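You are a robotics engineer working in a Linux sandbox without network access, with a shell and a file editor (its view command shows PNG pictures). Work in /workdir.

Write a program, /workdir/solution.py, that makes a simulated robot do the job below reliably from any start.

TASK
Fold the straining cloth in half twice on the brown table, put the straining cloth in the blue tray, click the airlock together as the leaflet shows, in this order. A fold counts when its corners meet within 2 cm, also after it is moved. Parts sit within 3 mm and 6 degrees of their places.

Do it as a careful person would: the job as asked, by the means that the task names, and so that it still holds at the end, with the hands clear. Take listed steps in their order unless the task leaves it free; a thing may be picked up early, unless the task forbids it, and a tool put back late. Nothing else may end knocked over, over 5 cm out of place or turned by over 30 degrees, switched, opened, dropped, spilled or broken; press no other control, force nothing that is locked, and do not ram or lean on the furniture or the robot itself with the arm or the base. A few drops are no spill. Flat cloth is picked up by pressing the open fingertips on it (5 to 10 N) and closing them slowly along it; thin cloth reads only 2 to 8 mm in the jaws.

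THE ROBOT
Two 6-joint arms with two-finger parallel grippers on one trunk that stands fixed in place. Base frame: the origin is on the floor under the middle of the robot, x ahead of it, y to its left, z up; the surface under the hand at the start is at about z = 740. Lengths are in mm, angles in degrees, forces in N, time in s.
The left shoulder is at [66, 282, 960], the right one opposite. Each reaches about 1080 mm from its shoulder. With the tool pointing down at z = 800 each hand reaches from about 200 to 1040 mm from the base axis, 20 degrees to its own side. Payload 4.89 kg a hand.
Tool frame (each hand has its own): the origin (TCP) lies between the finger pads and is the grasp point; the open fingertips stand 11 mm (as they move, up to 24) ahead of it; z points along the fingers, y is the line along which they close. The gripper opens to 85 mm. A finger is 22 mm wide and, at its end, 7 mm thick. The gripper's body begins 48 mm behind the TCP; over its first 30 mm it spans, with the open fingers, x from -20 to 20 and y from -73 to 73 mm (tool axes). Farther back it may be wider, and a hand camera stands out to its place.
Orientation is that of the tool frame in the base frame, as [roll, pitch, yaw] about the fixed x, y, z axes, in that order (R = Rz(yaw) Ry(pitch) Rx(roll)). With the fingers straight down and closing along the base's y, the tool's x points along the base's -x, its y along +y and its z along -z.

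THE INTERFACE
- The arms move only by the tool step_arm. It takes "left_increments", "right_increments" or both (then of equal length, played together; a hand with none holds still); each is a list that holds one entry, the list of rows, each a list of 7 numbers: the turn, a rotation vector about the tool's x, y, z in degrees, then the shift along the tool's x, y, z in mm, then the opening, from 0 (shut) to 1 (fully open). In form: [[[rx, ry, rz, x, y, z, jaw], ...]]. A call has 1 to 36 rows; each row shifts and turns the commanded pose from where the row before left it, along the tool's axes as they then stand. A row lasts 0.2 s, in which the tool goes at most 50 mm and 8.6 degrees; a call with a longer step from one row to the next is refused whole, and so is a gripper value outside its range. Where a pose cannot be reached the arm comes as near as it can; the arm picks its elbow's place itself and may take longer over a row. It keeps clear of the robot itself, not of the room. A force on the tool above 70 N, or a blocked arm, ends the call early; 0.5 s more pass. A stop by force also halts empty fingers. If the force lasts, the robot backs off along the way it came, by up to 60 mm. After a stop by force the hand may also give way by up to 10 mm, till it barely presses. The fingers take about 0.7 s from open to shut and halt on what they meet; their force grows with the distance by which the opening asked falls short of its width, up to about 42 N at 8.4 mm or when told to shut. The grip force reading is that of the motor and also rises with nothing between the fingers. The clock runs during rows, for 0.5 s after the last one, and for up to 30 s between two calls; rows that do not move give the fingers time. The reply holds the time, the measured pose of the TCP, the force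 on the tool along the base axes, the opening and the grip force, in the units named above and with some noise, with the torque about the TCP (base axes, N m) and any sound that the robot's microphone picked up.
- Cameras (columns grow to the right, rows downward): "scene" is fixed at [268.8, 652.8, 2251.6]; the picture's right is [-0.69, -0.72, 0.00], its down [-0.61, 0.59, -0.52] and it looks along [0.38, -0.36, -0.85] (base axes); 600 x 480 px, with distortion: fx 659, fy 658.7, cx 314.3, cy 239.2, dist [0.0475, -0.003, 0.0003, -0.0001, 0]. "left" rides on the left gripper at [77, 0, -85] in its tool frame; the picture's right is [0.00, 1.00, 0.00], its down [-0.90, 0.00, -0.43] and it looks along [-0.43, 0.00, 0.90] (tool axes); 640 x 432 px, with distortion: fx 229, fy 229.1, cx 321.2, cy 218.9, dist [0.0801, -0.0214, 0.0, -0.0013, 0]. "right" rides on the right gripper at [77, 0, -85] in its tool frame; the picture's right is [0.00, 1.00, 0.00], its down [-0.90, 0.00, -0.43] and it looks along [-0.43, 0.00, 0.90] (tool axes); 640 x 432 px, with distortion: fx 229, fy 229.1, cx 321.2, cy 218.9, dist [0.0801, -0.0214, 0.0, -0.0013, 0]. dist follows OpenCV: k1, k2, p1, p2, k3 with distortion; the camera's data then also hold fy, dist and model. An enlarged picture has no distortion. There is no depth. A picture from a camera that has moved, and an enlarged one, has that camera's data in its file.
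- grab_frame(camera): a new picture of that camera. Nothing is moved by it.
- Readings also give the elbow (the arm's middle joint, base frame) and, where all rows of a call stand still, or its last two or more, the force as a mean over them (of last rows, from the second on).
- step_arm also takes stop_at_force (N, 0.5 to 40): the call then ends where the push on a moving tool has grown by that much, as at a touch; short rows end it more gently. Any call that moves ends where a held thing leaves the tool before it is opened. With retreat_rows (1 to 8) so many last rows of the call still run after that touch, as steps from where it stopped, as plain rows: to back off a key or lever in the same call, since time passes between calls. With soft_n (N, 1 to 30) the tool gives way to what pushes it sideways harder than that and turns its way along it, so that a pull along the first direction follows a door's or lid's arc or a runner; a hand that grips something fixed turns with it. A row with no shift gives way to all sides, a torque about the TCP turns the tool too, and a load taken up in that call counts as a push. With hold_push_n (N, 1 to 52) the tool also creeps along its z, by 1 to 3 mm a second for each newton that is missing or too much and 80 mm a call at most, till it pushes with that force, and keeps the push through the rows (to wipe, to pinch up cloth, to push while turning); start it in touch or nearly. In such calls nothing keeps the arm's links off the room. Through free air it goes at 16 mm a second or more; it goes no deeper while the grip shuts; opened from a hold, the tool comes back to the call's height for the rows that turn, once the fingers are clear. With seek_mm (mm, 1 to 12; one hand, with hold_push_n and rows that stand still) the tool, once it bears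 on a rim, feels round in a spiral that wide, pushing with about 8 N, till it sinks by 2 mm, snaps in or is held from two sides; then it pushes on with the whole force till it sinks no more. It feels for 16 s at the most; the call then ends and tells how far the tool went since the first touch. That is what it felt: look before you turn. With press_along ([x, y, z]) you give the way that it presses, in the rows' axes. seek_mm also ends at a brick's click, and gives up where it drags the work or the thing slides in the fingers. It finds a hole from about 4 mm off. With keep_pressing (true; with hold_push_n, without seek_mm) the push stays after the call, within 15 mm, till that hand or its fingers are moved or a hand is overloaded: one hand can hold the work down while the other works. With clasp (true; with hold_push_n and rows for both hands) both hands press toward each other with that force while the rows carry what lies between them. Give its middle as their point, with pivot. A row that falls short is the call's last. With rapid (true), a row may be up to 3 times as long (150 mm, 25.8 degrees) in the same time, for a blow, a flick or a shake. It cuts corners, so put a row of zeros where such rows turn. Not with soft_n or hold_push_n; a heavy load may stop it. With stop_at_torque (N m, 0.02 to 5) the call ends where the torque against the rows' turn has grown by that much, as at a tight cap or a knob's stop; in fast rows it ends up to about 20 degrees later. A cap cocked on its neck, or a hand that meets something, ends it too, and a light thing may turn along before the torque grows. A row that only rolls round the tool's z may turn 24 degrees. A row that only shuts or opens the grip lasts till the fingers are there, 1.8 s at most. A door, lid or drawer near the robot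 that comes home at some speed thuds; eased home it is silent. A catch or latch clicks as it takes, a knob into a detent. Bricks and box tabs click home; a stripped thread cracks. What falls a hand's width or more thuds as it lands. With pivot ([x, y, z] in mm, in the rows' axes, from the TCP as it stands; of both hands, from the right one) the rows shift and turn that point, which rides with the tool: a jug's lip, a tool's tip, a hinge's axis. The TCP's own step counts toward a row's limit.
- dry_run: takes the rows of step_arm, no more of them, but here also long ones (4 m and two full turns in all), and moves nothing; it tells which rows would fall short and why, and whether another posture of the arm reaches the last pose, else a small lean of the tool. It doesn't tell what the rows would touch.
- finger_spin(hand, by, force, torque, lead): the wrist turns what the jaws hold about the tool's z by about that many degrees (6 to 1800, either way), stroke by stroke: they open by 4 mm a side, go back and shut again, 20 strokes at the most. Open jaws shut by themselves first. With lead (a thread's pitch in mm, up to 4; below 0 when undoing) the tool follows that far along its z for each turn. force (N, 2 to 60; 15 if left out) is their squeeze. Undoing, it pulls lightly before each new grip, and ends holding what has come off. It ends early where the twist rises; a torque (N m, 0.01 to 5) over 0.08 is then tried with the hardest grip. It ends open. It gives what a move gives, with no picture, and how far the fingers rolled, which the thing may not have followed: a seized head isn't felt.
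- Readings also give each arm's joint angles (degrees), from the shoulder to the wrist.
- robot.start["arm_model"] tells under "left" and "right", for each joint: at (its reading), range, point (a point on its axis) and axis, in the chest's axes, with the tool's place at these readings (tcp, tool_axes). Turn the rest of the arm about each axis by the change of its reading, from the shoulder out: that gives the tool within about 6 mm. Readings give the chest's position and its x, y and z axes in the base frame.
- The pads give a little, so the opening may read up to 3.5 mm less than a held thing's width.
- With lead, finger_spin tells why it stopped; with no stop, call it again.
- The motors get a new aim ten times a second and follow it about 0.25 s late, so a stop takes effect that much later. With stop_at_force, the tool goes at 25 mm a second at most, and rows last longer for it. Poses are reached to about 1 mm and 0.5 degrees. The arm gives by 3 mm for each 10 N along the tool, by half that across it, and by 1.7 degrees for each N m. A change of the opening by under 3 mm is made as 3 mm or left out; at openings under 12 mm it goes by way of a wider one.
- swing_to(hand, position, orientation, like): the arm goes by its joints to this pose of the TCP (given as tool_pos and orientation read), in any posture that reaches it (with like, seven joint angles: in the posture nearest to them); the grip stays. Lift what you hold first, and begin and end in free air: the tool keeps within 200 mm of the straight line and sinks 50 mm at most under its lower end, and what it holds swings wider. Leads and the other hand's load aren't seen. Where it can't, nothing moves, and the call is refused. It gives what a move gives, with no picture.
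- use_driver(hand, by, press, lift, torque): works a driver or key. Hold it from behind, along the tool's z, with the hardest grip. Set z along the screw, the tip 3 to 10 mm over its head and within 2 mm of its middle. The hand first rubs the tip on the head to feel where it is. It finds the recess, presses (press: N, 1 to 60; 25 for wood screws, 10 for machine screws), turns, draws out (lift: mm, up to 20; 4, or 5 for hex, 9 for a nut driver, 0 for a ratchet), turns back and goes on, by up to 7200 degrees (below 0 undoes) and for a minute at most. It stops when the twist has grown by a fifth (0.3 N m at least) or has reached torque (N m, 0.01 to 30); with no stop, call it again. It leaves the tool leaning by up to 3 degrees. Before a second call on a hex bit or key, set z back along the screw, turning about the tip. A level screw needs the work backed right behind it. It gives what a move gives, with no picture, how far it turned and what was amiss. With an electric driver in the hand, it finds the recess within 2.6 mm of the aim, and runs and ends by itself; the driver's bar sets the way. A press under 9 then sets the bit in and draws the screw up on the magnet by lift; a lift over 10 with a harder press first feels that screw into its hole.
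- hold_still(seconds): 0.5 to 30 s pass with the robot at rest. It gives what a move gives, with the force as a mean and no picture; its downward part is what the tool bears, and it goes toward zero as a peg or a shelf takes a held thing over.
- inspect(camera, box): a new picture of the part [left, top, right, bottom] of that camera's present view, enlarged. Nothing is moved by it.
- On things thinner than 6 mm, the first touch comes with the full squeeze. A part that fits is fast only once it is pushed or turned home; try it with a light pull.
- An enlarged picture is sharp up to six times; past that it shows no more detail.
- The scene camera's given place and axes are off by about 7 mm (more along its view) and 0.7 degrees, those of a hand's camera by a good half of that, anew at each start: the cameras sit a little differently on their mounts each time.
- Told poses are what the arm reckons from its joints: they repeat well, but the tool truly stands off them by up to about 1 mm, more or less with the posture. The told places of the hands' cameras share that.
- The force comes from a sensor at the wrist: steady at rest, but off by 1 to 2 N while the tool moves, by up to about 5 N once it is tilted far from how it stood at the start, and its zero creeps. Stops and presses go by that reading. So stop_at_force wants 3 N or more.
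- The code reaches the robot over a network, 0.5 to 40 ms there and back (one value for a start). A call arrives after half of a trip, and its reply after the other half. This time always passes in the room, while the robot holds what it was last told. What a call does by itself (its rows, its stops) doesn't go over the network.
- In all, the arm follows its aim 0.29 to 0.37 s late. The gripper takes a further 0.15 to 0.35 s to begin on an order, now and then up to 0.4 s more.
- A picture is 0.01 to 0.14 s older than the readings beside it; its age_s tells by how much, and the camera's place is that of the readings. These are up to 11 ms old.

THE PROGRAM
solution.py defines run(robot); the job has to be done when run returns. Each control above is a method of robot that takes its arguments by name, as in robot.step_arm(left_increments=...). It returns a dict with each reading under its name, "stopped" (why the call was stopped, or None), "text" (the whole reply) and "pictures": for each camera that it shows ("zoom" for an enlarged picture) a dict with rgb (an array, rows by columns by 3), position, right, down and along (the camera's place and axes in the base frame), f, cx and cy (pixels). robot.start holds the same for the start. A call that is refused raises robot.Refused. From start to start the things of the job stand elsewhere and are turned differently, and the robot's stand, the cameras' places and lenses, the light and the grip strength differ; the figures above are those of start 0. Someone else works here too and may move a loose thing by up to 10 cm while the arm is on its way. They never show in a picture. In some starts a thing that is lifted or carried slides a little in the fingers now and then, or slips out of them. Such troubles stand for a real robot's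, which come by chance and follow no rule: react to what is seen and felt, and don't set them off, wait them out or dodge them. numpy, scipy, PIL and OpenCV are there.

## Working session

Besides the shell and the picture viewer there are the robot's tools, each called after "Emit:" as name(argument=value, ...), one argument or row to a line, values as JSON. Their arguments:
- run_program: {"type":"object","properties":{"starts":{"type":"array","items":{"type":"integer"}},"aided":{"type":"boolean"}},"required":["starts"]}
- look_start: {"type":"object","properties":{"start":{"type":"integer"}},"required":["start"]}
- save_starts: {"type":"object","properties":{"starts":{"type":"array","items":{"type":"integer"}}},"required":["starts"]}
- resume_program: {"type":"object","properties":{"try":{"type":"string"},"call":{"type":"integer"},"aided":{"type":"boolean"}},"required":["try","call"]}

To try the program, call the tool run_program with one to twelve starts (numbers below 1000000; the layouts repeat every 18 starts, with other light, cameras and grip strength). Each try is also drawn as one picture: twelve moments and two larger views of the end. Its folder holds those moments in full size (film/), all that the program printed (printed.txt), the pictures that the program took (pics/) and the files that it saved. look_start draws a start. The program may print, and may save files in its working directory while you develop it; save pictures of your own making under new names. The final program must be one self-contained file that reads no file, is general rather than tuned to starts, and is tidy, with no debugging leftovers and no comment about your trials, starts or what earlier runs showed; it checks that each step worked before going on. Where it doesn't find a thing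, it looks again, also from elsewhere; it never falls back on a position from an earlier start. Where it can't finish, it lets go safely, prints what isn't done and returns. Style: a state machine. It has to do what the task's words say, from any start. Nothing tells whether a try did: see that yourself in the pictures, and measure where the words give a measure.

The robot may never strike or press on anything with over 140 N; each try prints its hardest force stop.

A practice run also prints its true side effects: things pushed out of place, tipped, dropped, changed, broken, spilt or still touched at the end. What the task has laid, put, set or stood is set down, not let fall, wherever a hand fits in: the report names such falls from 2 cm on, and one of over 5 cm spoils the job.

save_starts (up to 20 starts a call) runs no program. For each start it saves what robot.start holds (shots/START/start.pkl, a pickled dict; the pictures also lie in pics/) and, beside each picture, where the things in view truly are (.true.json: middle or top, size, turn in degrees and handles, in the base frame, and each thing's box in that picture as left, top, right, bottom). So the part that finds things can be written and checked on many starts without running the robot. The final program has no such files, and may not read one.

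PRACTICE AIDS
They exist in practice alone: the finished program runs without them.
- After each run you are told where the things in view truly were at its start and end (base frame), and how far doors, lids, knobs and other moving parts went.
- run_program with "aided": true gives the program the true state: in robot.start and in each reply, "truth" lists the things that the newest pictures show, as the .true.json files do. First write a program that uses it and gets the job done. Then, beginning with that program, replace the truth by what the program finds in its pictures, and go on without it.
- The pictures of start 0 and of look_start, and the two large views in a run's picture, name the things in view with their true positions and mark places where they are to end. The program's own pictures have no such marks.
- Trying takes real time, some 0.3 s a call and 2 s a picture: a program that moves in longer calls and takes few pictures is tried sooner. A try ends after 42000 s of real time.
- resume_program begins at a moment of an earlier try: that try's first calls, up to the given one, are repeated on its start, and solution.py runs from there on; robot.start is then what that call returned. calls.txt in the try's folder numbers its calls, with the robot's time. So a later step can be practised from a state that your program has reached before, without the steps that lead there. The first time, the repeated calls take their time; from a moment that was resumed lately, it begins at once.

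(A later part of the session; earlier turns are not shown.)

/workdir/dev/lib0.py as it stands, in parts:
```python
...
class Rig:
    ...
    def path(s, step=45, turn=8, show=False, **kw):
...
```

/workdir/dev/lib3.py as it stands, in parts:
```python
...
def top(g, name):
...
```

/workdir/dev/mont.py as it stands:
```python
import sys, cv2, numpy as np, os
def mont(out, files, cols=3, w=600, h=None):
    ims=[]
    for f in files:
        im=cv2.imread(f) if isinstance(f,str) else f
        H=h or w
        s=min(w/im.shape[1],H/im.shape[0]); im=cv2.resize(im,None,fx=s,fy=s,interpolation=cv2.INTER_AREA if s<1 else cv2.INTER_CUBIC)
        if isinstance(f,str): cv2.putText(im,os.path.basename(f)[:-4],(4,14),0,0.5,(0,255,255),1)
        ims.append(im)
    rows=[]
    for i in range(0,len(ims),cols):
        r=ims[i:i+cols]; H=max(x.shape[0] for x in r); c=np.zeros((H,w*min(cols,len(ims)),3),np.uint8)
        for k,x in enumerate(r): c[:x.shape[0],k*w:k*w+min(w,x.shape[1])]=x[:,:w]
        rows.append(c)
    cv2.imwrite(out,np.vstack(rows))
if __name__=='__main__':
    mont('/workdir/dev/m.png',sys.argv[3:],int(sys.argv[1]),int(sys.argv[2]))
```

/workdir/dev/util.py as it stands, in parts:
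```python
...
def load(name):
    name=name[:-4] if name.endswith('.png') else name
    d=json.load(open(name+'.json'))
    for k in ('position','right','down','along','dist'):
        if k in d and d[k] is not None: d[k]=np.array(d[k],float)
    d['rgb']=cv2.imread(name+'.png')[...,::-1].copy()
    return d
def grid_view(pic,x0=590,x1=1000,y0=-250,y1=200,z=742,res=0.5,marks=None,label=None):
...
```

Emit:
run_program(
  starts=[2,24,42,56,74,96,114,128,146,168,186,200],
  aided=true,
)

```text
start 2: the program ran to its end; ended at 198 s after 74 calls; force stops 0; side effects: none; picture: runs/007_start2/film.png
truly, at the start (base frame, mm): straining cloth middle [805.0, -14.0, 760.0], its own corners [[813.0, 72.0, 741.0], [895.0, 36.0, 754.0], [722.0, -89.0, 741.0], [772.0, 51.0, 749.0]], 26% lying open; brown table top [918.0, -25.0, 740.0], turned -90.0 degrees; tray top [769.0, -320.0, 744.0], turned -83.0 degrees; starter jar middle [935.0, 277.0, 804.0], turned -71.0 degrees; airlock bell middle [957.0, -250.0, 756.0], turned 38.0 degrees; airlock chamber middle [742.0, 295.0, 781.0], turned -11.0 degrees; airlock cap middle [984.0, -310.0, 748.0], turned -1.0 degrees; drying block middle [742.0, 295.0, 752.0], turned -101.0 degrees; blue tray middle [769.0, -320.0, 751.0], turned -83.0 degrees
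truly, at the end (base frame, mm): straining cloth middle [733.0, 16.0, 743.0], its own corners [[730.0, -88.0, 744.0], [679.0, -56.0, 741.0], [649.0, -77.0, 741.0], [650.0, -76.0, 742.0]], 29% lying open; brown table top [918.0, -25.0, 740.0], turned -90.0 degrees; tray top [769.0, -320.0, 744.0], turned -83.0 degrees; starter jar middle [972.0, 277.0, 804.0], turned -67.0 degrees; airlock bell middle [957.0, -250.0, 756.0], turned 38.0 degrees; airlock chamber middle [742.0, 295.0, 781.0], turned -11.0 degrees; airlock cap middle [984.0, -310.0, 748.0], turned -1.0 degrees; drying block middle [742.0, 295.0, 752.0], turned -101.0 degrees; blue tray middle [769.0, -320.0, 751.0], turned -83.0 degrees
1 0.56; 2 0.96; 3 0.91; f1 [31, 32, 328, 330, 335, 336]
f2 [2, 35, 37, 60, 81, 82]

start 24: the program ran to its end; ended at 147 s after 67 calls; force stops 0; side effects: none; picture: runs/007_start24/film.png
truly, at the start (base frame, mm): straining cloth middle [805.0, -14.0, 760.0], its own corners [[813.0, 72.0, 741.0], [895.0, 36.0, 754.0], [722.0, -89.0, 741.0], [772.0, 51.0, 749.0]], 26% lying open; brown table top [918.0, -25.0, 740.0], turned -90.0 degrees; tray top [787.0, -336.0, 744.0], turned -88.0 degrees; starter jar middle [872.0, 275.0, 804.0], turned -109.0 degrees; airlock bell middle [1065.0, -206.0, 756.0], turned -4.0 degrees; airlock chamber middle [741.0, 232.0, 781.0], turned -19.0 degrees; airlock cap middle [949.0, -271.0, 748.0], turned -33.0 degrees; blue tray middle [787.0, -336.0, 751.0], turned -88.0 degrees; drying block middle [741.0, 232.0, 752.0], turned -109.0 degrees
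truly, at the end (base frame, mm): straining cloth middle [720.0, -3.0, 742.0], its own corners [[660.0, 168.0, 742.0], [624.0, 155.0, 741.0], [646.0, -180.0, 741.0], [655.0, -166.0, 743.0]], 52% lying open; brown table top [918.0, -25.0, 740.0], turned -90.0 degrees; tray top [787.0, -336.0, 744.0], turned -88.0 degrees; starter jar middle [872.0, 276.0, 804.0], turned -109.0 degrees; airlock bell middle [1065.0, -206.0, 756.0], turned -4.0 degrees; airlock chamber middle [741.0, 232.0, 781.0], turned -19.0 degrees; airlock cap middle [949.0, -271.0, 748.0], turned -33.0 degrees; drying block middle [741.0, 232.0, 752.0], turned -109.0 degrees; blue tray middle [787.0, -336.0, 751.0], turned -88.0 degrees; glasses case middle [1188.0, -15.0, 760.0], turned -94.0 degrees; airlock leaflet middle [1107.0, 303.0, 873.0], turned -95.0 degrees; sticky notes middle [1173.0, -165.0, 745.0], turned -78.0 degrees
1 0.47; 2 0.88; f1 [17, 38, 322, 334, 336, 348]

start 42: the program ran to its end; ended at 178 s after 72 calls; force stops 1, the hardest at 70 N; side effects: none; picture: runs/007_start42/film.png
truly, at the start (base frame, mm): straining cloth middle [805.0, -14.0, 760.0], its own corners [[813.0, 72.0, 741.0], [895.0, 36.0, 754.0], [722.0, -89.0, 741.0], [772.0, 51.0, 749.0]], 26% lying open; brown table top [918.0, -25.0, 740.0], turned -90.0 degrees; tray top [787.0, -336.0, 744.0], turned -88.0 degrees; starter jar middle [872.0, 275.0, 804.0], turned -109.0 degrees; airlock bell middle [1065.0, -206.0, 756.0], turned -4.0 degrees; airlock chamber middle [741.0, 232.0, 781.0], turned -19.0 degrees; airlock cap middle [949.0, -271.0, 748.0], turned -33.0 degrees; drying block middle [741.0, 232.0, 752.0], turned -109.0 degrees
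truly, at the end (base frame, mm): straining cloth middle [820.0, 18.0, 742.0], its own corners [[676.0, 107.0, 742.0], [895.0, 124.0, 743.0], [918.0, -151.0, 741.0], [652.0, -130.0, 741.0]], 72% lying open; brown table top [918.0, -25.0, 740.0], turned -90.0 degrees; tray top [787.0, -336.0, 744.0], turned -88.0 degrees; starter jar middle [872.0, 275.0, 804.0], turned -108.0 degrees; airlock bell middle [1065.0, -206.0, 756.0], turned -4.0 degrees; airlock chamber middle [741.0, 232.0, 781.0], turned -19.0 degrees; airlock cap middle [949.0, -271.0, 748.0], turned -33.0 degrees; drying block middle [741.0, 232.0, 752.0], turned -109.0 degrees; blue tray middle [787.0, -336.0, 751.0], turned -88.0 degrees
1 0.53; 2 0.46; 3 0.46; 4 0.65; 5 0.72;

start 56: the program ran to its end; ended at 134 s after 67 calls; force stops 0; side effects: none; picture: runs/007_start56/film.png
truly, at the start (base frame, mm): straining cloth middle [805.0, -14.0, 760.0], its own corners [[813.0, 72.0, 741.0], [895.0, 36.0, 754.0], [722.0, -89.0, 741.0], [772.0, 51.0, 749.0]], 26% lying open; brown table top [918.0, -25.0, 740.0], turned -90.0 degrees; tray top [769.0, -320.0, 744.0], turned -83.0 degrees; starter jar middle [935.0, 277.0, 804.0], turned -71.0 degrees; airlock bell middle [957.0, -250.0, 756.0], turned 38.0 degrees; airlock chamber middle [742.0, 295.0, 781.0], turned -11.0 degrees; airlock cap middle [984.0, -310.0, 748.0], turned -1.0 degrees; drying block middle [742.0, 295.0, 752.0], turned -101.0 degrees; blue tray middle [769.0, -320.0, 751.0], turned -83.0 degrees
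truly, at the end (base frame, mm): straining cloth middle [722.0, 17.0, 742.0], its own corners [[659.0, 195.0, 741.0], [655.0, 176.0, 741.0], [647.0, -157.0, 743.0], [639.0, -140.0, 746.0]], 50% lying open; brown table top [918.0, -25.0, 740.0], turned -90.0 degrees; tray top [769.0, -320.0, 744.0], turned -83.0 degrees; starter jar middle [958.0, 287.0, 804.0], turned -55.0 degrees; airlock chamber middle [742.0, 295.0, 781.0], turned -11.0 degrees; airlock cap middle [984.0, -310.0, 748.0], turned -1.0 degrees; drying block middle [742.0, 295.0, 752.0], turned -101.0 degrees; blue tray middle [769.0, -320.0, 751.0], turned -83.0 degrees; glasses case middle [1188.0, -15.0, 760.0], turned -94.0 degrees
1 0.57; 2 0.87; f1 [19, 19, 316, 333, 336, 352]

start 74: the program ran to its end; ended at 246 s after 72 calls; force stops 0; side effects: none; picture: runs/007_start74/film.png
truly, at the start (base frame, mm): straining cloth middle [805.0, -14.0, 760.0], its own corners [[813.0, 72.0, 741.0], [895.0, 36.0, 754.0], [722.0, -89.0, 741.0], [772.0, 51.0, 749.0]], 26% lying open; brown table top [918.0, -25.0, 740.0], turned -90.0 degrees; tray top [769.0, -320.0, 744.0], turned -83.0 degrees; starter jar middle [935.0, 277.0, 804.0], turned -71.0 degrees; airlock bell middle [957.0, -250.0, 756.0], turned 38.0 degrees; airlock chamber middle [742.0, 295.0, 781.0], turned -11.0 degrees; airlock cap middle [984.0, -310.0, 748.0], turned -1.0 degrees; drying block middle [742.0, 295.0, 752.0], turned -101.0 degrees
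truly, at the end (base frame, mm): straining cloth middle [815.0, 42.0, 743.0], its own corners [[897.0, -116.0, 741.0], [888.0, 124.0, 780.0], [676.0, 133.0, 741.0], [650.0, -104.0, 741.0]], 66% lying open; brown table top [918.0, -25.0, 740.0], turned -90.0 degrees; tray top [769.0, -320.0, 744.0], turned -83.0 degrees; starter jar middle [939.0, 278.0, 804.0], turned -72.0 degrees; airlock bell middle [957.0, -250.0, 756.0], turned 38.0 degrees; airlock chamber middle [742.0, 295.0, 781.0], turned -11.0 degrees; airlock cap middle [984.0, -310.0, 748.0], turned -1.0 degrees; drying block middle [742.0, 295.0, 752.0], turned -101.0 degrees; blue tray middle [769.0, -320.0, 751.0], turned -83.0 degrees
1 0.53; 2 0.6; 3 0.65; 4 0.66; 5 0.66;

start 96: the program ran to its end; ended at 232 s after 72 calls; force stops 0; side effects: none; picture: runs/007_start96/film.png
truly, at the start (base frame, mm): straining cloth middle [805.0, -14.0, 760.0], its own corners [[813.0, 72.0, 741.0], [895.0, 36.0, 754.0], [722.0, -89.0, 741.0], [772.0, 51.0, 749.0]], 26% lying open; brown table top [918.0, -25.0, 740.0], turned -90.0 degrees; tray top [787.0, -336.0, 744.0], turned -88.0 degrees; starter jar middle [872.0, 275.0, 804.0], turned -109.0 degrees; airlock bell middle [1065.0, -206.0, 756.0], turned -4.0 degrees; airlock chamber middle [741.0, 232.0, 781.0], turned -19.0 degrees; airlock cap middle [949.0, -271.0, 748.0], turned -33.0 degrees; drying block middle [741.0, 232.0, 752.0], turned -109.0 degrees; blue tray middle [787.0, -336.0, 751.0], turned -88.0 degrees
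truly, at the end (base frame, mm): straining cloth middle [831.0, 21.0, 743.0], its own corners [[924.0, 56.0, 741.0], [698.0, 119.0, 759.0], [658.0, -113.0, 748.0], [905.0, -144.0, 746.0]], 68% lying open; brown table top [918.0, -25.0, 740.0], turned -90.0 degrees; tray top [787.0, -336.0, 744.0], turned -88.0 degrees; starter jar middle [872.0, 275.0, 804.0], turned -109.0 degrees; airlock bell middle [1065.0, -206.0, 756.0], turned -4.0 degrees; airlock chamber middle [741.0, 232.0, 781.0], turned -19.0 degrees; airlock cap middle [949.0, -271.0, 748.0], turned -33.0 degrees; drying block middle [741.0, 232.0, 752.0], turned -109.0 degrees; blue tray middle [787.0, -336.0, 751.0], turned -88.0 degrees
1 0.6; 2 0.47; 3 0.7; 4 0.56; 5 0.68;

start 114: the program ran to its end; ended at 229 s after 90 calls; force stops 1, the hardest at 70 N; side effects: none; picture: runs/007_start114/film.png
truly, at the start (base frame, mm): straining cloth middle [805.0, -14.0, 760.0], its own corners [[813.0, 72.0, 741.0], [895.0, 36.0, 754.0], [722.0, -89.0, 741.0], [772.0, 51.0, 749.0]], 26% lying open; brown table top [918.0, -25.0, 740.0], turned -90.0 degrees; tray top [787.0, -336.0, 744.0], turned -88.0 degrees; starter jar middle [872.0, 275.0, 804.0], turned -109.0 degrees; airlock bell middle [1065.0, -206.0, 756.0], turned -4.0 degrees; airlock chamber middle [741.0, 232.0, 781.0], turned -19.0 degrees; airlock cap middle [949.0, -271.0, 748.0], turned -33.0 degrees; drying block middle [741.0, 232.0, 752.0], turned -109.0 degrees
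truly, at the end (base frame, mm): straining cloth middle [795.0, 0.0, 743.0], its own corners [[908.0, -138.0, 750.0], [636.0, -154.0, 742.0], [652.0, 105.0, 741.0], [886.0, 110.0, 759.0]], 68% lying open; brown table top [918.0, -25.0, 740.0], turned -90.0 degrees; tray top [787.0, -336.0, 744.0], turned -88.0 degrees; starter jar middle [881.0, 272.0, 804.0], turned -103.0 degrees; airlock bell middle [1065.0, -206.0, 756.0], turned -4.0 degrees; airlock chamber middle [741.0, 232.0, 781.0], turned -19.0 degrees; airlock cap middle [949.0, -271.0, 748.0], turned -33.0 degrees; drying block middle [741.0, 232.0, 752.0], turned -109.0 degrees; blue tray middle [787.0, -336.0, 751.0], turned -88.0 degrees
1 0.51; 2 0.56; 3 0.46; 4 0.47; 5 0.68;

start 128: the program ran to its end; ended at 152 s after 67 calls; force stops 0; side effects: none; picture: runs/007_start128/film.png
truly, at the start (base frame, mm): straining cloth middle [805.0, -14.0, 760.0], its own corners [[813.0, 72.0, 741.0], [895.0, 36.0, 754.0], [722.0, -89.0, 741.0], [772.0, 51.0, 749.0]], 26% lying open; brown table top [918.0, -25.0, 740.0], turned -90.0 degrees; tray top [769.0, -320.0, 744.0], turned -83.0 degrees; starter jar middle [935.0, 277.0, 804.0], turned -71.0 degrees; airlock bell middle [957.0, -250.0, 756.0], turned 38.0 degrees; airlock chamber middle [742.0, 295.0, 781.0], turned -11.0 degrees; airlock cap middle [984.0, -310.0, 748.0], turned -1.0 degrees; blue tray middle [769.0, -320.0, 751.0], turned -83.0 degrees; drying block middle [742.0, 295.0, 752.0], turned -101.0 degrees
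truly, at the end (base frame, mm): straining cloth middle [742.0, 25.0, 743.0], its own corners [[686.0, 195.0, 742.0], [687.0, 194.0, 741.0], [641.0, -134.0, 741.0], [675.0, -135.0, 744.0]], 48% lying open; brown table top [918.0, -25.0, 740.0], turned -90.0 degrees; tray top [769.0, -320.0, 744.0], turned -83.0 degrees; starter jar middle [944.0, 282.0, 804.0], turned -64.0 degrees; airlock bell middle [957.0, -250.0, 756.0], turned 38.0 degrees; airlock chamber middle [742.0, 295.0, 781.0], turned -11.0 degrees; airlock cap middle [984.0, -310.0, 748.0], turned -1.0 degrees; drying block middle [742.0, 295.0, 752.0], turned -101.0 degrees; blue tray middle [769.0, -320.0, 751.0], turned -83.0 degrees; glasses case middle [1188.0, -15.0, 760.0], turned -94.0 degrees
1 0.51; 2 0.86; f1 [5, 32, 335, 336, 337, 337]

start 146: the program ran to its end; ended at 185 s after 72 calls; force stops 0; side effects: none; picture: runs/007_start146/film.png
truly, at the start (base frame, mm): straining cloth middle [805.0, -14.0, 760.0], its own corners [[813.0, 72.0, 741.0], [895.0, 36.0, 754.0], [722.0, -89.0, 741.0], [772.0, 51.0, 749.0]], 26% lying open; tray top [769.0, -320.0, 744.0], turned -83.0 degrees; starter jar middle [935.0, 277.0, 804.0], turned -71.0 degrees; airlock bell middle [957.0, -250.0, 756.0], turned 38.0 degrees; airlock chamber middle [742.0, 295.0, 781.0], turned -11.0 degrees; airlock cap middle [984.0, -310.0, 748.0], turned -1.0 degrees; blue tray middle [769.0, -320.0, 751.0], turned -83.0 degrees; drying block middle [742.0, 295.0, 752.0], turned -101.0 degrees
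truly, at the end (base frame, mm): straining cloth middle [819.0, 41.0, 742.0], its own corners [[899.0, -122.0, 741.0], [912.0, 104.0, 743.0], [679.0, 128.0, 741.0], [647.0, -100.0, 741.0]], 70% lying open; brown table top [918.0, -25.0, 740.0], turned -90.0 degrees; tray top [769.0, -320.0, 744.0], turned -83.0 degrees; starter jar middle [970.0, 278.0, 804.0], turned -70.0 degrees; airlock bell middle [957.0, -250.0, 756.0], turned 38.0 degrees; airlock chamber middle [742.0, 295.0, 781.0], turned -11.0 degrees; airlock cap middle [984.0, -310.0, 748.0], turned -1.0 degrees; drying block middle [742.0, 295.0, 752.0], turned -101.0 degrees; blue tray middle [769.0, -320.0, 751.0], turned -83.0 degrees
1 0.53; 2 0.55; 3 0.66; 4 0.7; 5 0.7;

start 168: the program ran to its end; ended at 165 s after 67 calls; force stops 0; side effects: none; picture: runs/007_start168/film.png
truly, at the start (base frame, mm): straining cloth middle [805.0, -14.0, 760.0], its own corners [[813.0, 72.0, 741.0], [895.0, 36.0, 754.0], [722.0, -89.0, 741.0], [772.0, 51.0, 749.0]], 26% lying open; brown table top [918.0, -25.0, 740.0], turned -90.0 degrees; tray top [787.0, -336.0, 744.0], turned -88.0 degrees; starter jar middle [872.0, 275.0, 804.0], turned -109.0 degrees; airlock bell middle [1065.0, -206.0, 756.0], turned -4.0 degrees; airlock chamber middle [741.0, 232.0, 781.0], turned -19.0 degrees; airlock cap middle [949.0, -271.0, 748.0], turned -33.0 degrees; blue tray middle [787.0, -336.0, 751.0], turned -88.0 degrees; drying block middle [741.0, 232.0, 752.0], turned -109.0 degrees
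truly, at the end (base frame, mm): straining cloth middle [748.0, -2.0, 744.0], its own corners [[702.0, 162.0, 741.0], [676.0, 154.0, 741.0], [662.0, -159.0, 741.0], [682.0, -150.0, 745.0]], 48% lying open; brown table top [918.0, -25.0, 740.0], turned -90.0 degrees; tray top [787.0, -336.0, 744.0], turned -88.0 degrees; starter jar middle [872.0, 275.0, 804.0], turned -109.0 degrees; airlock bell middle [1065.0, -206.0, 756.0], turned -4.0 degrees; airlock chamber middle [741.0, 232.0, 781.0], turned -19.0 degrees; airlock cap middle [949.0, -271.0, 748.0], turned -33.0 degrees; drying block middle [741.0, 232.0, 752.0], turned -109.0 degrees; blue tray middle [787.0, -336.0, 751.0], turned -88.0 degrees; glasses case middle [1188.0, -15.0, 760.0], turned -94.0 degrees; airlock leaflet middle [1107.0, 303.0, 873.0], turned -95.0 degrees; sticky notes middle [1173.0, -165.0, 745.0], turned -78.0 degrees
1 0.62; 2 0.87; f1 [22, 25, 326, 330, 338, 343]

start 186: the program ran to its end; ended at 271 s after 98 calls; force stops 1, the hardest at 70 N; side effects: none; picture: runs/007_start186/film.png
truly, at the start (base frame, mm): straining cloth middle [805.0, -14.0, 760.0], its own corners [[813.0, 72.0, 741.0], [895.0, 36.0, 754.0], [722.0, -89.0, 741.0], [772.0, 51.0, 749.0]], 26% lying open; brown table top [918.0, -25.0, 740.0], turned -90.0 degrees; tray top [787.0, -336.0, 744.0], turned -88.0 degrees; starter jar middle [872.0, 275.0, 804.0], turned -109.0 degrees; airlock bell middle [1065.0, -206.0, 756.0], turned -4.0 degrees; airlock chamber middle [741.0, 232.0, 781.0], turned -19.0 degrees; airlock cap middle [949.0, -271.0, 748.0], turned -33.0 degrees; drying block middle [741.0, 232.0, 752.0], turned -109.0 degrees; blue tray middle [787.0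, -336.0, 751.0], turned -88.0 degrees
truly, at the end (base frame, mm): straining cloth middle [828.0, -8.0, 744.0], its own corners [[689.0, -176.0, 741.0], [911.0, -170.0, 754.0], [882.0, 152.0, 742.0], [686.0, 159.0, 741.0]], 74% lying open; tray top [787.0, -337.0, 744.0], turned -88.0 degrees; starter jar middle [874.0, 275.0, 804.0], turned -106.0 degrees; airlock bell middle [1065.0, -206.0, 756.0], turned -4.0 degrees; airlock chamber middle [741.0, 232.0, 781.0], turned -19.0 degrees; airlock cap middle [949.0, -271.0, 748.0], turned -33.0 degrees; drying block middle [741.0, 232.0, 752.0], turned -109.0 degrees; blue tray middle [787.0, -337.0, 751.0], turned -88.0 degrees; airlock leaflet middle [1107.0, 303.0, 873.0], turned -95.0 degrees; mug middle [1153.0, -315.0, 787.0], turned -55.0 degrees; sticky notes middle [1173.0, -165.0, 745.0], turned -78.0 degrees; glasses case middle [1188.0, -15.0, 760.0], turned -94.0 degrees; pencil middle [1058.0, -475.0, 744.0], turned -99.0 degrees
1 0.52; 2 0.43; 3 0.37; 4 0.75; 5 0.8;

start 200: the program ran to its end; ended at 158 s after 67 calls; force stops 0; side effects: none; picture: runs/007_start200/film.png
truly, at the start (base frame, mm): straining cloth middle [805.0, -14.0, 760.0], its own corners [[813.0, 72.0, 741.0], [895.0, 36.0, 754.0], [722.0, -89.0, 741.0], [772.0, 51.0, 749.0]], 26% lying open; brown table top [918.0, -25.0, 740.0], turned -90.0 degrees; tray top [769.0, -320.0, 744.0], turned -83.0 degrees; starter jar middle [935.0, 277.0, 804.0], turned -71.0 degrees; airlock bell middle [957.0, -250.0, 756.0], turned 38.0 degrees; airlock chamber middle [742.0, 295.0, 781.0], turned -11.0 degrees; airlock cap middle [984.0, -310.0, 748.0], turned -1.0 degrees; drying block middle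 [742.0, 295.0, 752.0], turned -101.0 degrees
truly, at the end (base frame, mm): straining cloth middle [737.0, 13.0, 746.0], its own corners [[673.0, 159.0, 743.0], [652.0, 153.0, 741.0], [649.0, -128.0, 741.0], [669.0, -113.0, 744.0]], 42% lying open; brown table top [918.0, -25.0, 740.0], turned -90.0 degrees; tray top [769.0, -320.0, 744.0], turned -83.0 degrees; starter jar middle [947.0, 282.0, 804.0], turned -62.0 degrees; airlock bell middle [957.0, -250.0, 756.0], turned 38.0 degrees; airlock chamber middle [742.0, 295.0, 781.0], turned -11.0 degrees; airlock cap middle [984.0, -310.0, 748.0], turned -1.0 degrees; drying block middle [742.0, 295.0, 752.0], turned -101.0 degrees; blue tray middle [769.0, -320.0, 751.0], turned -83.0 degrees; glasses case middle [1188.0, -15.0, 760.0], turned -94.0 degrees
1 0.6; 2 0.83; f1 [25, 30, 317, 330, 330, 345]
```

```bash
cd /workdir; cat > dev/v1.py <<'E'
import sys; sys.path.insert(0,'/workdir/dev')
from util import *
import glob,os
ims=[]; run=sys.argv[1]; cols=int(sys.argv[2]); w=int(sys.argv[3])
for st in sys.argv[4:]:
    for f in sorted(glob.glob(f'/workdir/runs/{run}_start{st}/*top.png'),key=os.path.getmtime):
        n=os.path.basename(f)[:-7]
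        if n!='d0': ims.append(grid_view(load(f),590,1000,-215,225,742,440/w,label=f'{st} {n}'))
mont('/workdir/dev/m.png',ims,cols,w)
E
python3 dev/v1.py 007 5 380 2 24 56 128 168 200; grep -h PINCH runs/007_*/log.txt | awk '{print $2,$3,$5,$6}' | sort | awk '{k=$1" "$2" "$3; a[k]=a[k]" "substr($4,3)} END{for(k in a) print k":"a[k]}' | sort
```

```text
d1 try0 open=36: 1.6 1.6 1.7 1.7 1.7 2.0 2.0 2.0 2.1 2.1 2.1 2.1 2.2 2.2 2.3 2.4 2.5 2.7 2.7 3.1 3.1 3.2 3.2 7.1
d2 try0 open=48: 1.6 2.1 2.1 2.2 2.3 2.3 2.5 3.1
d2 try0 open=60: 11.6 11.6 12.0 2.0 2.0 2.1 2.3 2.5
d2 try0 open=72: 2.0 2.0 2.3 2.7 2.7 2.9 3.1 4.1
d3 try0 open=48: 2.0 2.1 2.3 7.6
d3 try0 open=60: 0.0 0.0 2.1 2.5
d3 try0 open=72: 2.0 2.3 2.4 2.4 2.7 2.9
d3 try1 open=72: 1.6 2.1
d4 try0 open=48: 0.0 0.0
d4 try0 open=60: 1.6 2.5 2.9 9.1
d4 try0 open=72: 2.0 2.3 2.7 2.7 2.9 3.6
d4 try1 open=60: 0.0 0.0
d4 try2 open=72: 1.7 2.3
d5 try0 open=48: 2.3 3.6
d5 try0 open=60: 2.1 2.3 2.5 8.4
d5 try0 open=72: 2.0 2.1 2.7 3.2 4.4 9.3
f1 try0 open=48: 2.0 2.1 2.1 2.3 2.5 2.5
f1 try0 open=60: 0.0 12.0 2.0 2.0 2.0 2.1
f1 try0 open=72: 2.4 2.4
f1 try1 open=72: 0.0
f1 try2 open=84: 0.0
f2 try0 open=48: 0.0 0.0 0.0 0.0 1.6
f2 try0 open=60: 0.0 0.0 0.0 0.0
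f2 try0 open=72: 0.0 0.0
f2 try1 open=60: 0.0 0.0 0.0 0.0 2.7
f2 try1 open=72: 0.0 0.0 0.0 0.0
f2 try1 open=84: 0.0 0.0
f2 try2 open=72: 0.0 0.0 0.0 3.2
f2 try2 open=84: 0.0 0.0 0.0 0.8 2.0 2.4
```

View /workdir/dev/m.png

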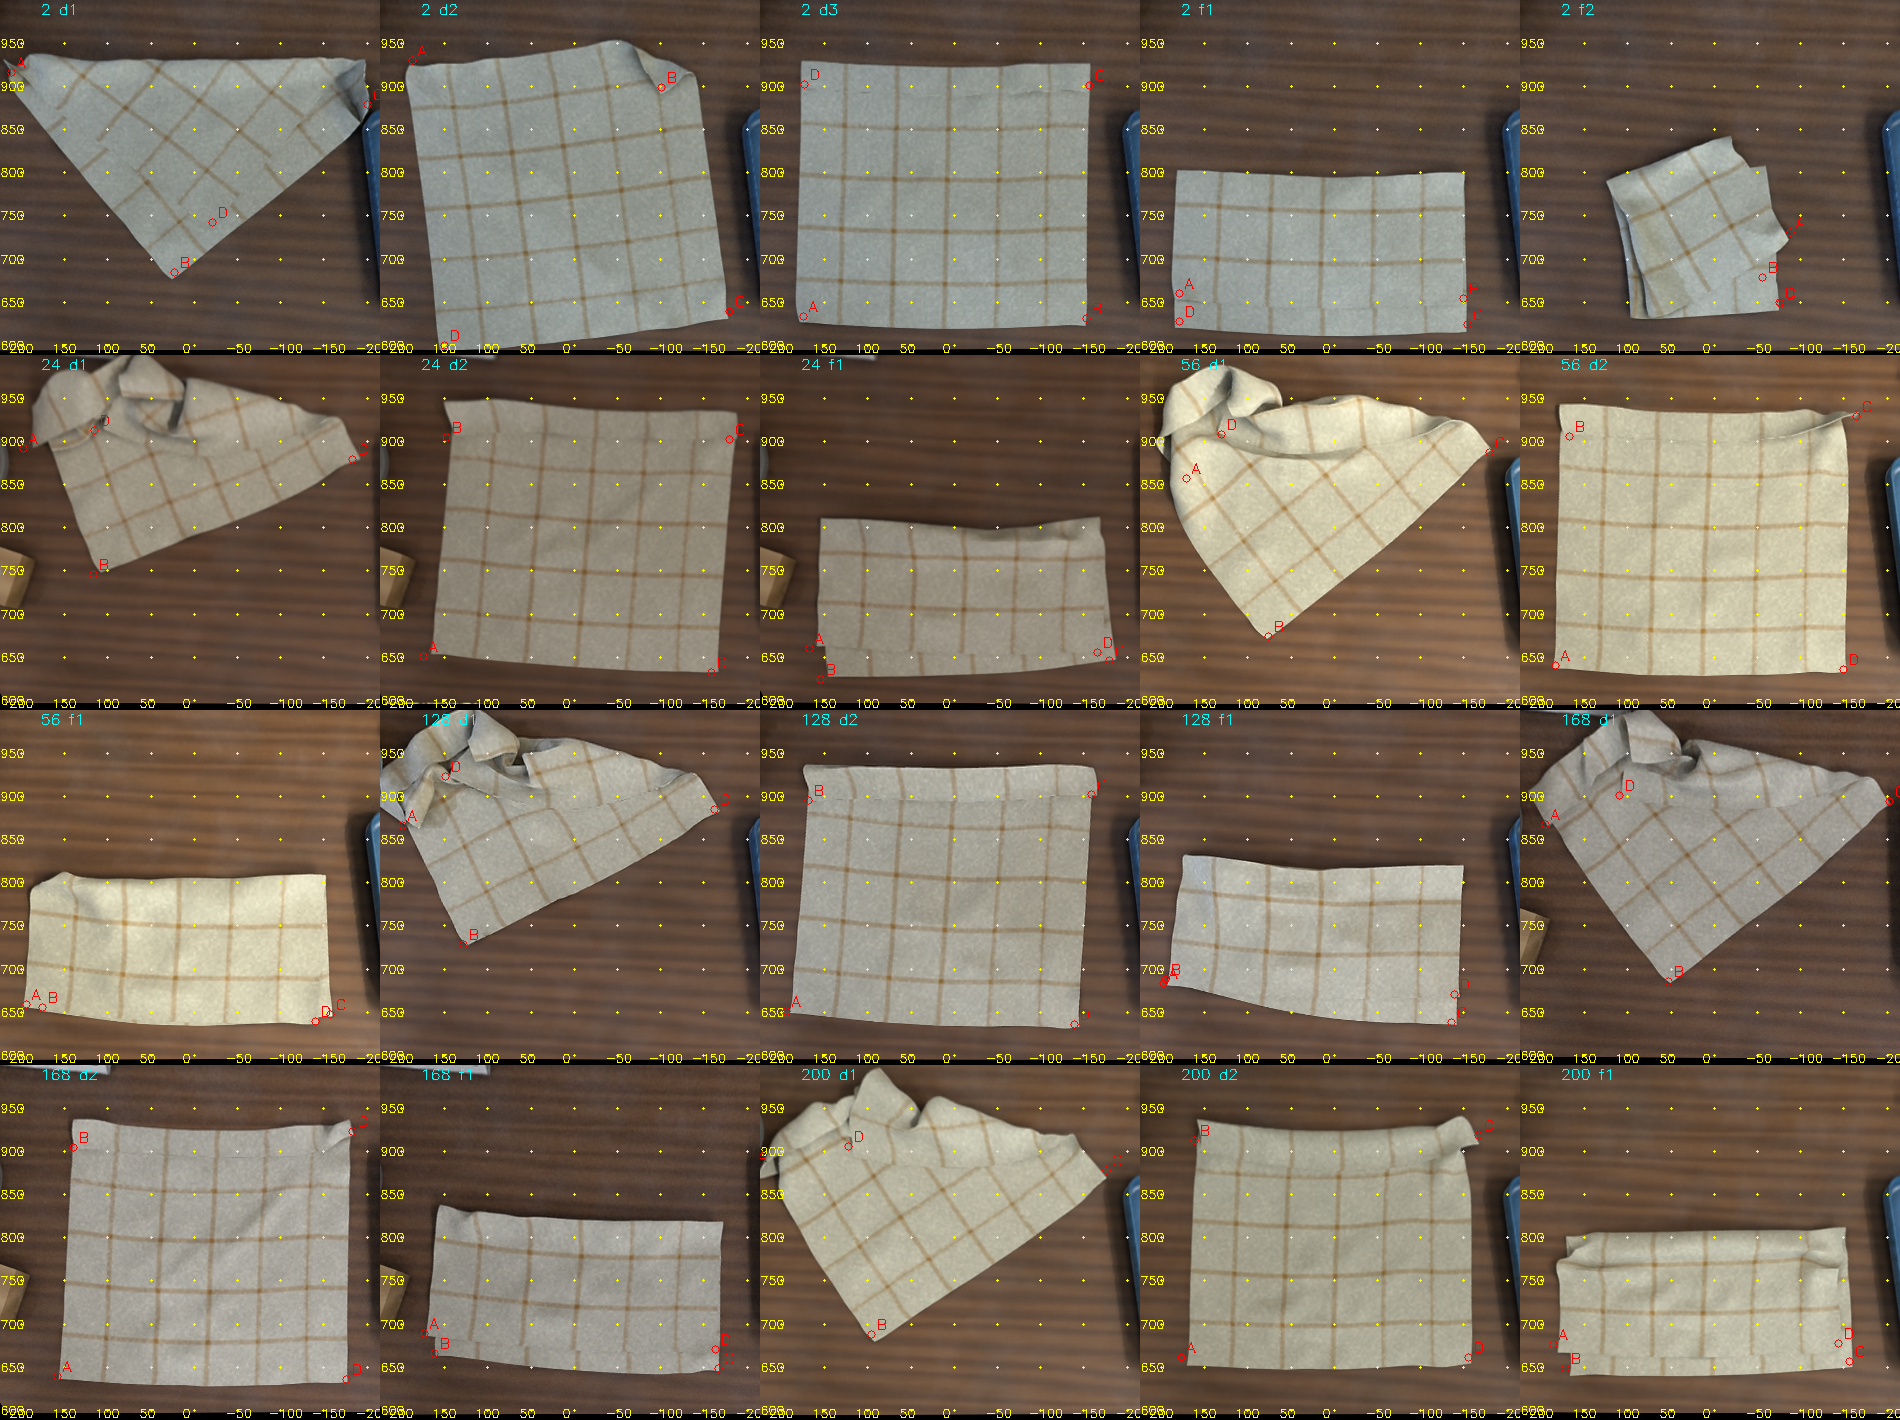

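```bash
cd /workdir; for s in 2 56 168; do echo == $s; grep -A30 "^strip" runs/007_start$s/log.txt | grep -v "^PINCH\|sides" | cut -c1-170; head -1 runs/007_start$s/log.txt; done; python3 - <<'E'
import sys; sys.path.insert(0,'/workdir/dev')
from util import *
import glob,os
ims=[]
for st in [2,24,56,168]:
    for f in sorted(glob.glob(f'/workdir/runs/007_start{st}/f[12][lr][0-9].png')):
        d=load(f); im=d['rgb'][...,::-1].copy(); H={'l':'left','r':'right'}[f[-6]]
        im=cv2.resize(im,None,fx=0.42,fy=0.42,interpolation=cv2.INTER_AREA)
        cv2.putText(im,f"{st} {f[-8:-4]} w={d['state'][H+'_width']} g={d['state'][H+'_gripper_force']}",(4,14),0,0.5,(0,255,255),1)
        ims.append(im)
mont('/workdir/dev/m.png',ims,7,269)
E
```

```text
== 2
strip [707.03314209  18.12625122] 343.4068298339844 192.03759765625 -0.39246368408203125
f2 pinched in 4.7 t=166.6 rt=1665 l: [640, 330, 987] F=[0.0, 0.3, 0.3] w=85.0 g=0.2 r: [707, 19, 742] F=[-0.4, -1.5, 6.4] w=1.6 g=40.8
f2 pinched in 10.5 t=181.7 rt=1831 l: [640, 330, 987] F=[-0.2, 0.0, 0.2] w=85.0 g=0.1 r: [707, 19, 742] F=[-0.6, 1.7, 7.1] w=3.1 g=6.0
f2 hangs span=0 turn=90 t=186.8 rt=1891 l: [640, 330, 987] F=[0.0, 0.0, 0.3] w=85.0 g=0.0 r: [546, 16, 927] F=[-0.3, -0.3, -1.8] w=2.7 g=5.0
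f2hang [[529.0, -70.0, 832.0], [557.0, -38.0, 804.0], [561.0, -55.0, 774.0], [559.0, -51.0, 774.0]]
f2 laid t=190.2 rt=1932 l: [640, 330, 987] F=[-0.2, 0.2, 0.4] w=85.0 g=0.1 r: [789, 15, 745] F=[-1.4, 0.2, 1.7] w=3.1 g=6.0
f2top [[730.0, -88.0, 744.0], [679.0, -56.0, 741.0], [649.0, -77.0, 741.0], [650.0, -76.0, 742.0]] open 0.29 top 763.0 area 0.33
f2 GAPS [2, 35, 37, 60, 81, 82]
variant 0 W 48 push 6 dither 0 lean 0 wipe 45
== 56
strip [723.5335083   19.00186157] 359.00262451171875 177.1015167236328 -0.394439697265625
    left hand out of reach, approached as far as the arm can: row 14 (row 14: the arm would meet the other arm; short by 6.0 mm and 6.0 degrees)
    right hand out of reach, approached as far as the arm can: row 14 (row 14: the arm would meet the other arm; short by 6.0 mm and 0.0 degrees)
f2 pinched in 4.7 t=106.4 rt=1089 l: [783, 34, 870] F=[-0.5, -0.3, 0.0] w=0.0 g=30.0 r: [659, -9, 872] F=[-0.3, 0.4, 0.4] w=0.0 g=29.4
    left hand out of reach, approached as far as the arm can: row 1 (row 1: the arm would meet the other arm; short by 9.0 mm and 7.0 degrees)
   stopped: stopped in row 1 (left hand): the arm was blocked (arm near the other arm); the commanded pose is no
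   stopped: stopped in row 1 (left hand): the arm was blocked (arm near the other arm); the commanded pose is no
    left hand out of reach, approached as far as the arm can: row 1 (row 1: the arm would meet the other arm; short by 19.0 mm and 5.0 degrees)
    right hand out of reach, approached as far as the arm can: row 1 (row 1: the arm would meet the other arm; short by 23.0 mm and 0.0 degrees)
f2 pinched in 5.5 t=116.9 rt=1113 l: [783, 33, 816] F=[-0.2, 0.4, 0.2] w=0.0 g=29.5 r: [659, -8, 826] F=[-0.3, 0.3, -0.2] w=0.0 g=29.7
    left hand out of reach, approached as far as the arm can: row 1 (row 1: the arm would meet the other arm; short by 9.0 mm and 7.0 degrees)
   stopped: stopped in row 1 (left hand): the arm was blocked (arm near the other arm); the commanded pose is no
   stopped: stopped in row 1 (left hand): the arm was blocked (arm near the other arm); the commanded pose is no
    left hand out of reach, approached as far as the arm can: row 1 (row 1: the arm would meet the other arm; short by 6.0 mm and 4.0 degrees)
    right hand out of reach, approached as far as the arm can: row 1 (row 1: the arm would meet the other arm; short by 10.0 mm and 0.0 degrees)
f2 pinched in 6.3 t=128.2 rt=1146 l: [783, 33, 754] F=[-0.1, 0.1, 0.0] w=0.0 g=30.0 r: [659, -9, 774] F=[-0.3, 0.4, 0.1] w=0.0 g=29.4
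    left hand out of reach, approached as far as the arm can: row 1 (row 1: the arm would meet the other arm; short by 19.0 mm and 0.0 degrees)
variant 3 W 48 push 6 dither 0.3 lean 25 wipe 0
== 168
strip [737.58526611  -1.93881226] 341.9551696777344 183.25526428222656 -3.4112014770507817
    left hand out of reach, approached as far as the arm can: row 13 (row 13: the arm would meet the other arm; short by 5.0 mm and 4.0 degrees)
    right hand out of reach, approached as far as the arm can: row 13 (row 13: the arm would meet the other arm; short by 12.0 mm and 0.0 degrees)
f2 pinched in 5.3 t=116.2 rt=1244 l: [796, 11, 831] F=[0.1, 0.1, 0.3] w=0.0 g=37.6 r: [671, -30, 842] F=[0.4, 0.6, 0.2] w=0.0 g=37.1
   stopped: stopped in row 1 (left hand): the arm was blocked (arm near the other arm); the commanded pose is no
   stopped: stopped in row 1 (left hand): the arm was blocked (arm near the other arm); the commanded pose is no
    left hand out of reach, approached as far as the arm can: row 1 (row 1: the arm would meet the other arm; short by 25.0 mm and 0.0 degrees)
    right hand out of reach, approached as far as the arm can: row 1 (row 1: the arm would meet the other arm; short by 34.0 mm and 0.0 degrees)
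f2 pinched in 5.9 t=127.2 rt=1270 l: [795, 11, 780] F=[0.4, 0.0, 0.0] w=0.0 g=37.7 r: [671, -30, 790] F=[-0.1, 0.3, 0.3] w=0.0 g=35.7
    left hand out of reach, approached as far as the arm can: row 1 (row 1: the arm would meet the other arm; short by 25.0 mm and 0.0 degrees)
    right hand out of reach, approached as far as the arm can: row 1 (row 1: the arm would meet the other arm; short by 43.0 mm and 0.0 degrees)
f2 pinched in 26.9 t=159.4 rt=1575 l: [797, 11, 742] F=[0.5, 0.4, 10.6] w=3.2 g=8.4 r: [671, -29, 742] F=[-0.2, 1.7, 6.8] w=1.1 g=1.0
    left hand out of reach, approached as far as the arm can: row 1 (row 1: the arm would meet the other arm; short by 22.0 mm and 0.0 degrees)
variant 9 W 48 push 10 dither 0.3 lean 0 wipe 45
```

View /workdir/dev/m.png

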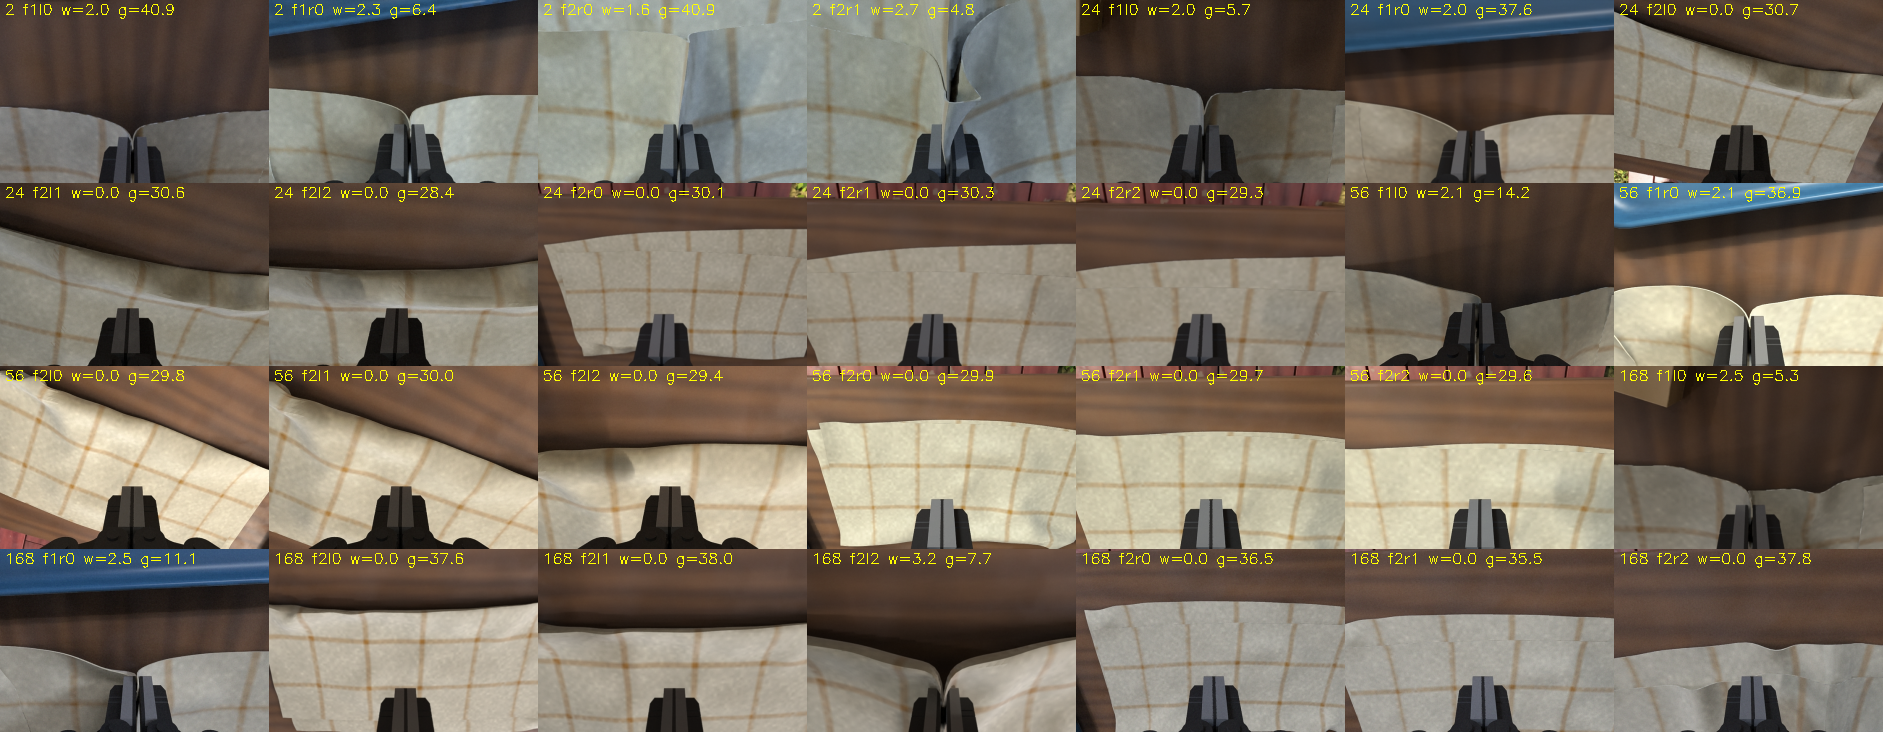

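```bash
cd /workdir; python3 dev/v1.py 007 5 300 42 74 96 114 146 186; grep -h -B1 "PINCH.*w=\(1[12]\|0\|9\|8\|7\)\.[0-9] " runs/007_*/log.txt | grep -v "f2\|^--" | cut -c1-190 | head -30; for s in 2 24 42 56 74 96 114 128 146 168 186 200; do head -1 runs/007_start$s/log.txt | cut -d' ' -f2-8 | tr '\n' ' '; grep -o "pinched in [0-9.]*" runs/007_start$s/log.txt | cut -d' ' -f3 | tr '\n' ' '; echo; done
```

```text
d3 pinched in 9.7 t=85.8 rt=1078 l: [661, -80, 742] F=[0.4, -0.1, 11.0] w=8.0 g=47.5 r: [919, -101, 742] F=[0.9, -1.1, 9.0] w=2.7 g=4.8
PINCH d3 try0 left open=48 w=7.6 g=47.0
    right hand out of reach, approached as far as the arm can: row 1 (row 1: joint 6 at its end (1 is at the shoulder); short by 7.0 mm and 1.0 degrees)
PINCH d4 try0 left open=48 w=0.0 g=38.5
PINCH d4 try0 right open=48 w=0.0 g=39.3
    right hand out of reach, approached as far as the arm can: row 1 (row 1: joint 6 at its end (1 is at the shoulder); short by 7.0 mm and 2.0 degrees)
PINCH d4 try1 left open=60 w=0.0 g=41.5
PINCH d4 try1 right open=60 w=0.0 g=41.0
d2 pinched in 10.7 t=55.7 rt=763 l: [772, 128, 742] F=[-1.2, -1.0, 10.7] w=12.0 g=35.8 r: [897, -109, 742] F=[-1.4, 0.2, 10.0] w=4.0 g=8.1
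PINCH d2 try0 left open=60 w=12.0 g=35.7
PINCH f1 try0 left open=60 w=2.0 g=36.5
PINCH f1 try0 right open=60 w=12.0 g=35.6
    right hand out of reach, approached as far as the arm can: row 1 (row 1: the arm would meet the other arm; short by 3.0 mm and 0.0 degrees)
PINCH d5 try0 left open=72 w=3.2 g=9.2
PINCH d5 try0 right open=72 w=9.3 g=36.9
d3 pinched in 5.5 t=86.3 rt=931 l: [908, 103, 826] F=[0.3, -0.1, 0.7] w=0.0 g=33.8 r: [721, 66, 835] F=[0.0, 0.6, 0.4] w=0.0 g=33.9
PINCH d3 try0 left open=60 w=0.0 g=33.4
PINCH d3 try0 right open=60 w=0.0 g=33.4
PINCH d4 try0 left open=60 w=1.6 g=41.7
PINCH d4 try0 right open=60 w=9.1 g=37.2
f1 pinched in 7.1 t=242.5 rt=2210 l: [852, 148, 755] F=[-0.3, 4.3, 11.0] w=0.0 g=33.7 r: [820, -146, 742] F=[-2.5, 1.2, 9.9] w=2.1 g=41.8
PINCH f1 try0 left open=60 w=0.0 g=33.7
f1 pinched in 6.7 t=253.5 rt=2299 l: [853, 147, 756] F=[1.0, 1.6, 10.7] w=0.0 g=33.9 r: [819, -146, 765] F=[-0.4, -0.6, 0.0] w=2.1 g=41.6
PINCH f1 try1 left open=72 w=0.0 g=34.1
f1 pinched in 7.7 t=265.4 rt=2397 l: [852, 147, 756] F=[-2.2, 2.2, 9.8] w=0.0 g=34.1 r: [819, -147, 765] F=[-0.9, 0.4, -0.1] w=2.1 g=41.7
PINCH f1 try2 left open=84 w=0.0 g=33.3
d2 pinched in 8.8 t=49.5 rt=673 l: [790, 109, 741] F=[-0.5, -0.1, 6.1] w=11.9 g=36.4 r: [894, -132, 742] F=[-1.2, -0.5, 6.1] w=2.9 g=4.7
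PINCH d2 try0 left open=60 w=11.6 g=35.0
    left hand out of reach, approached as far as the arm can: row 1 (row 1: the arm would meet the other arm; short by 11.0 mm and 6.0 degrees)
    left hand out of reach, approached as far as the arm can: row 1 (row 1: the arm would meet the other arm; short by 10.0 mm and 5.0 degrees)
0 W 48 push 6 dither 0 8.5 24.8 14.9 15.7 4.7 10.5 
1 W 60 push 6 dither 0 8.9 8.8 12.2 4.2 6.8 5.2 
2 W 72 push 6 dither 0 8.6 11.9 12.7 10.6 9.2 
3 W 48 push 6 dither 0.3 4.4 7.3 7.9 4.7 5.5 6.3 
4 W 60 push 6 dither 0.3 15.1 23.1 20.3 27.8 33.7 
5 W 72 push 6 dither 0.3 10.7 30.7 15.7 22.1 21.5 
6 W 48 push 10 dither 0 8.4 9.7 9.7 3.8 5.9 12.1 10.3 
7 W 60 push 10 dither 0 10.1 10.7 4.2 4.2 5.0 15.9 
8 W 72 push 10 dither 0 8.5 11.7 15.3 9.5 13.5 
9 W 48 push 10 dither 0.3 9.1 11.0 9.8 5.3 5.9 26.9 
10 W 60 push 10 dither 0.3 8.6 10.5 5.5 45.9 12.1 5.5 7.1 6.7 7.7 
11 W 72 push 10 dither 0.3 9.8 12.7 6.8 6.2 7.0 16.2 
```

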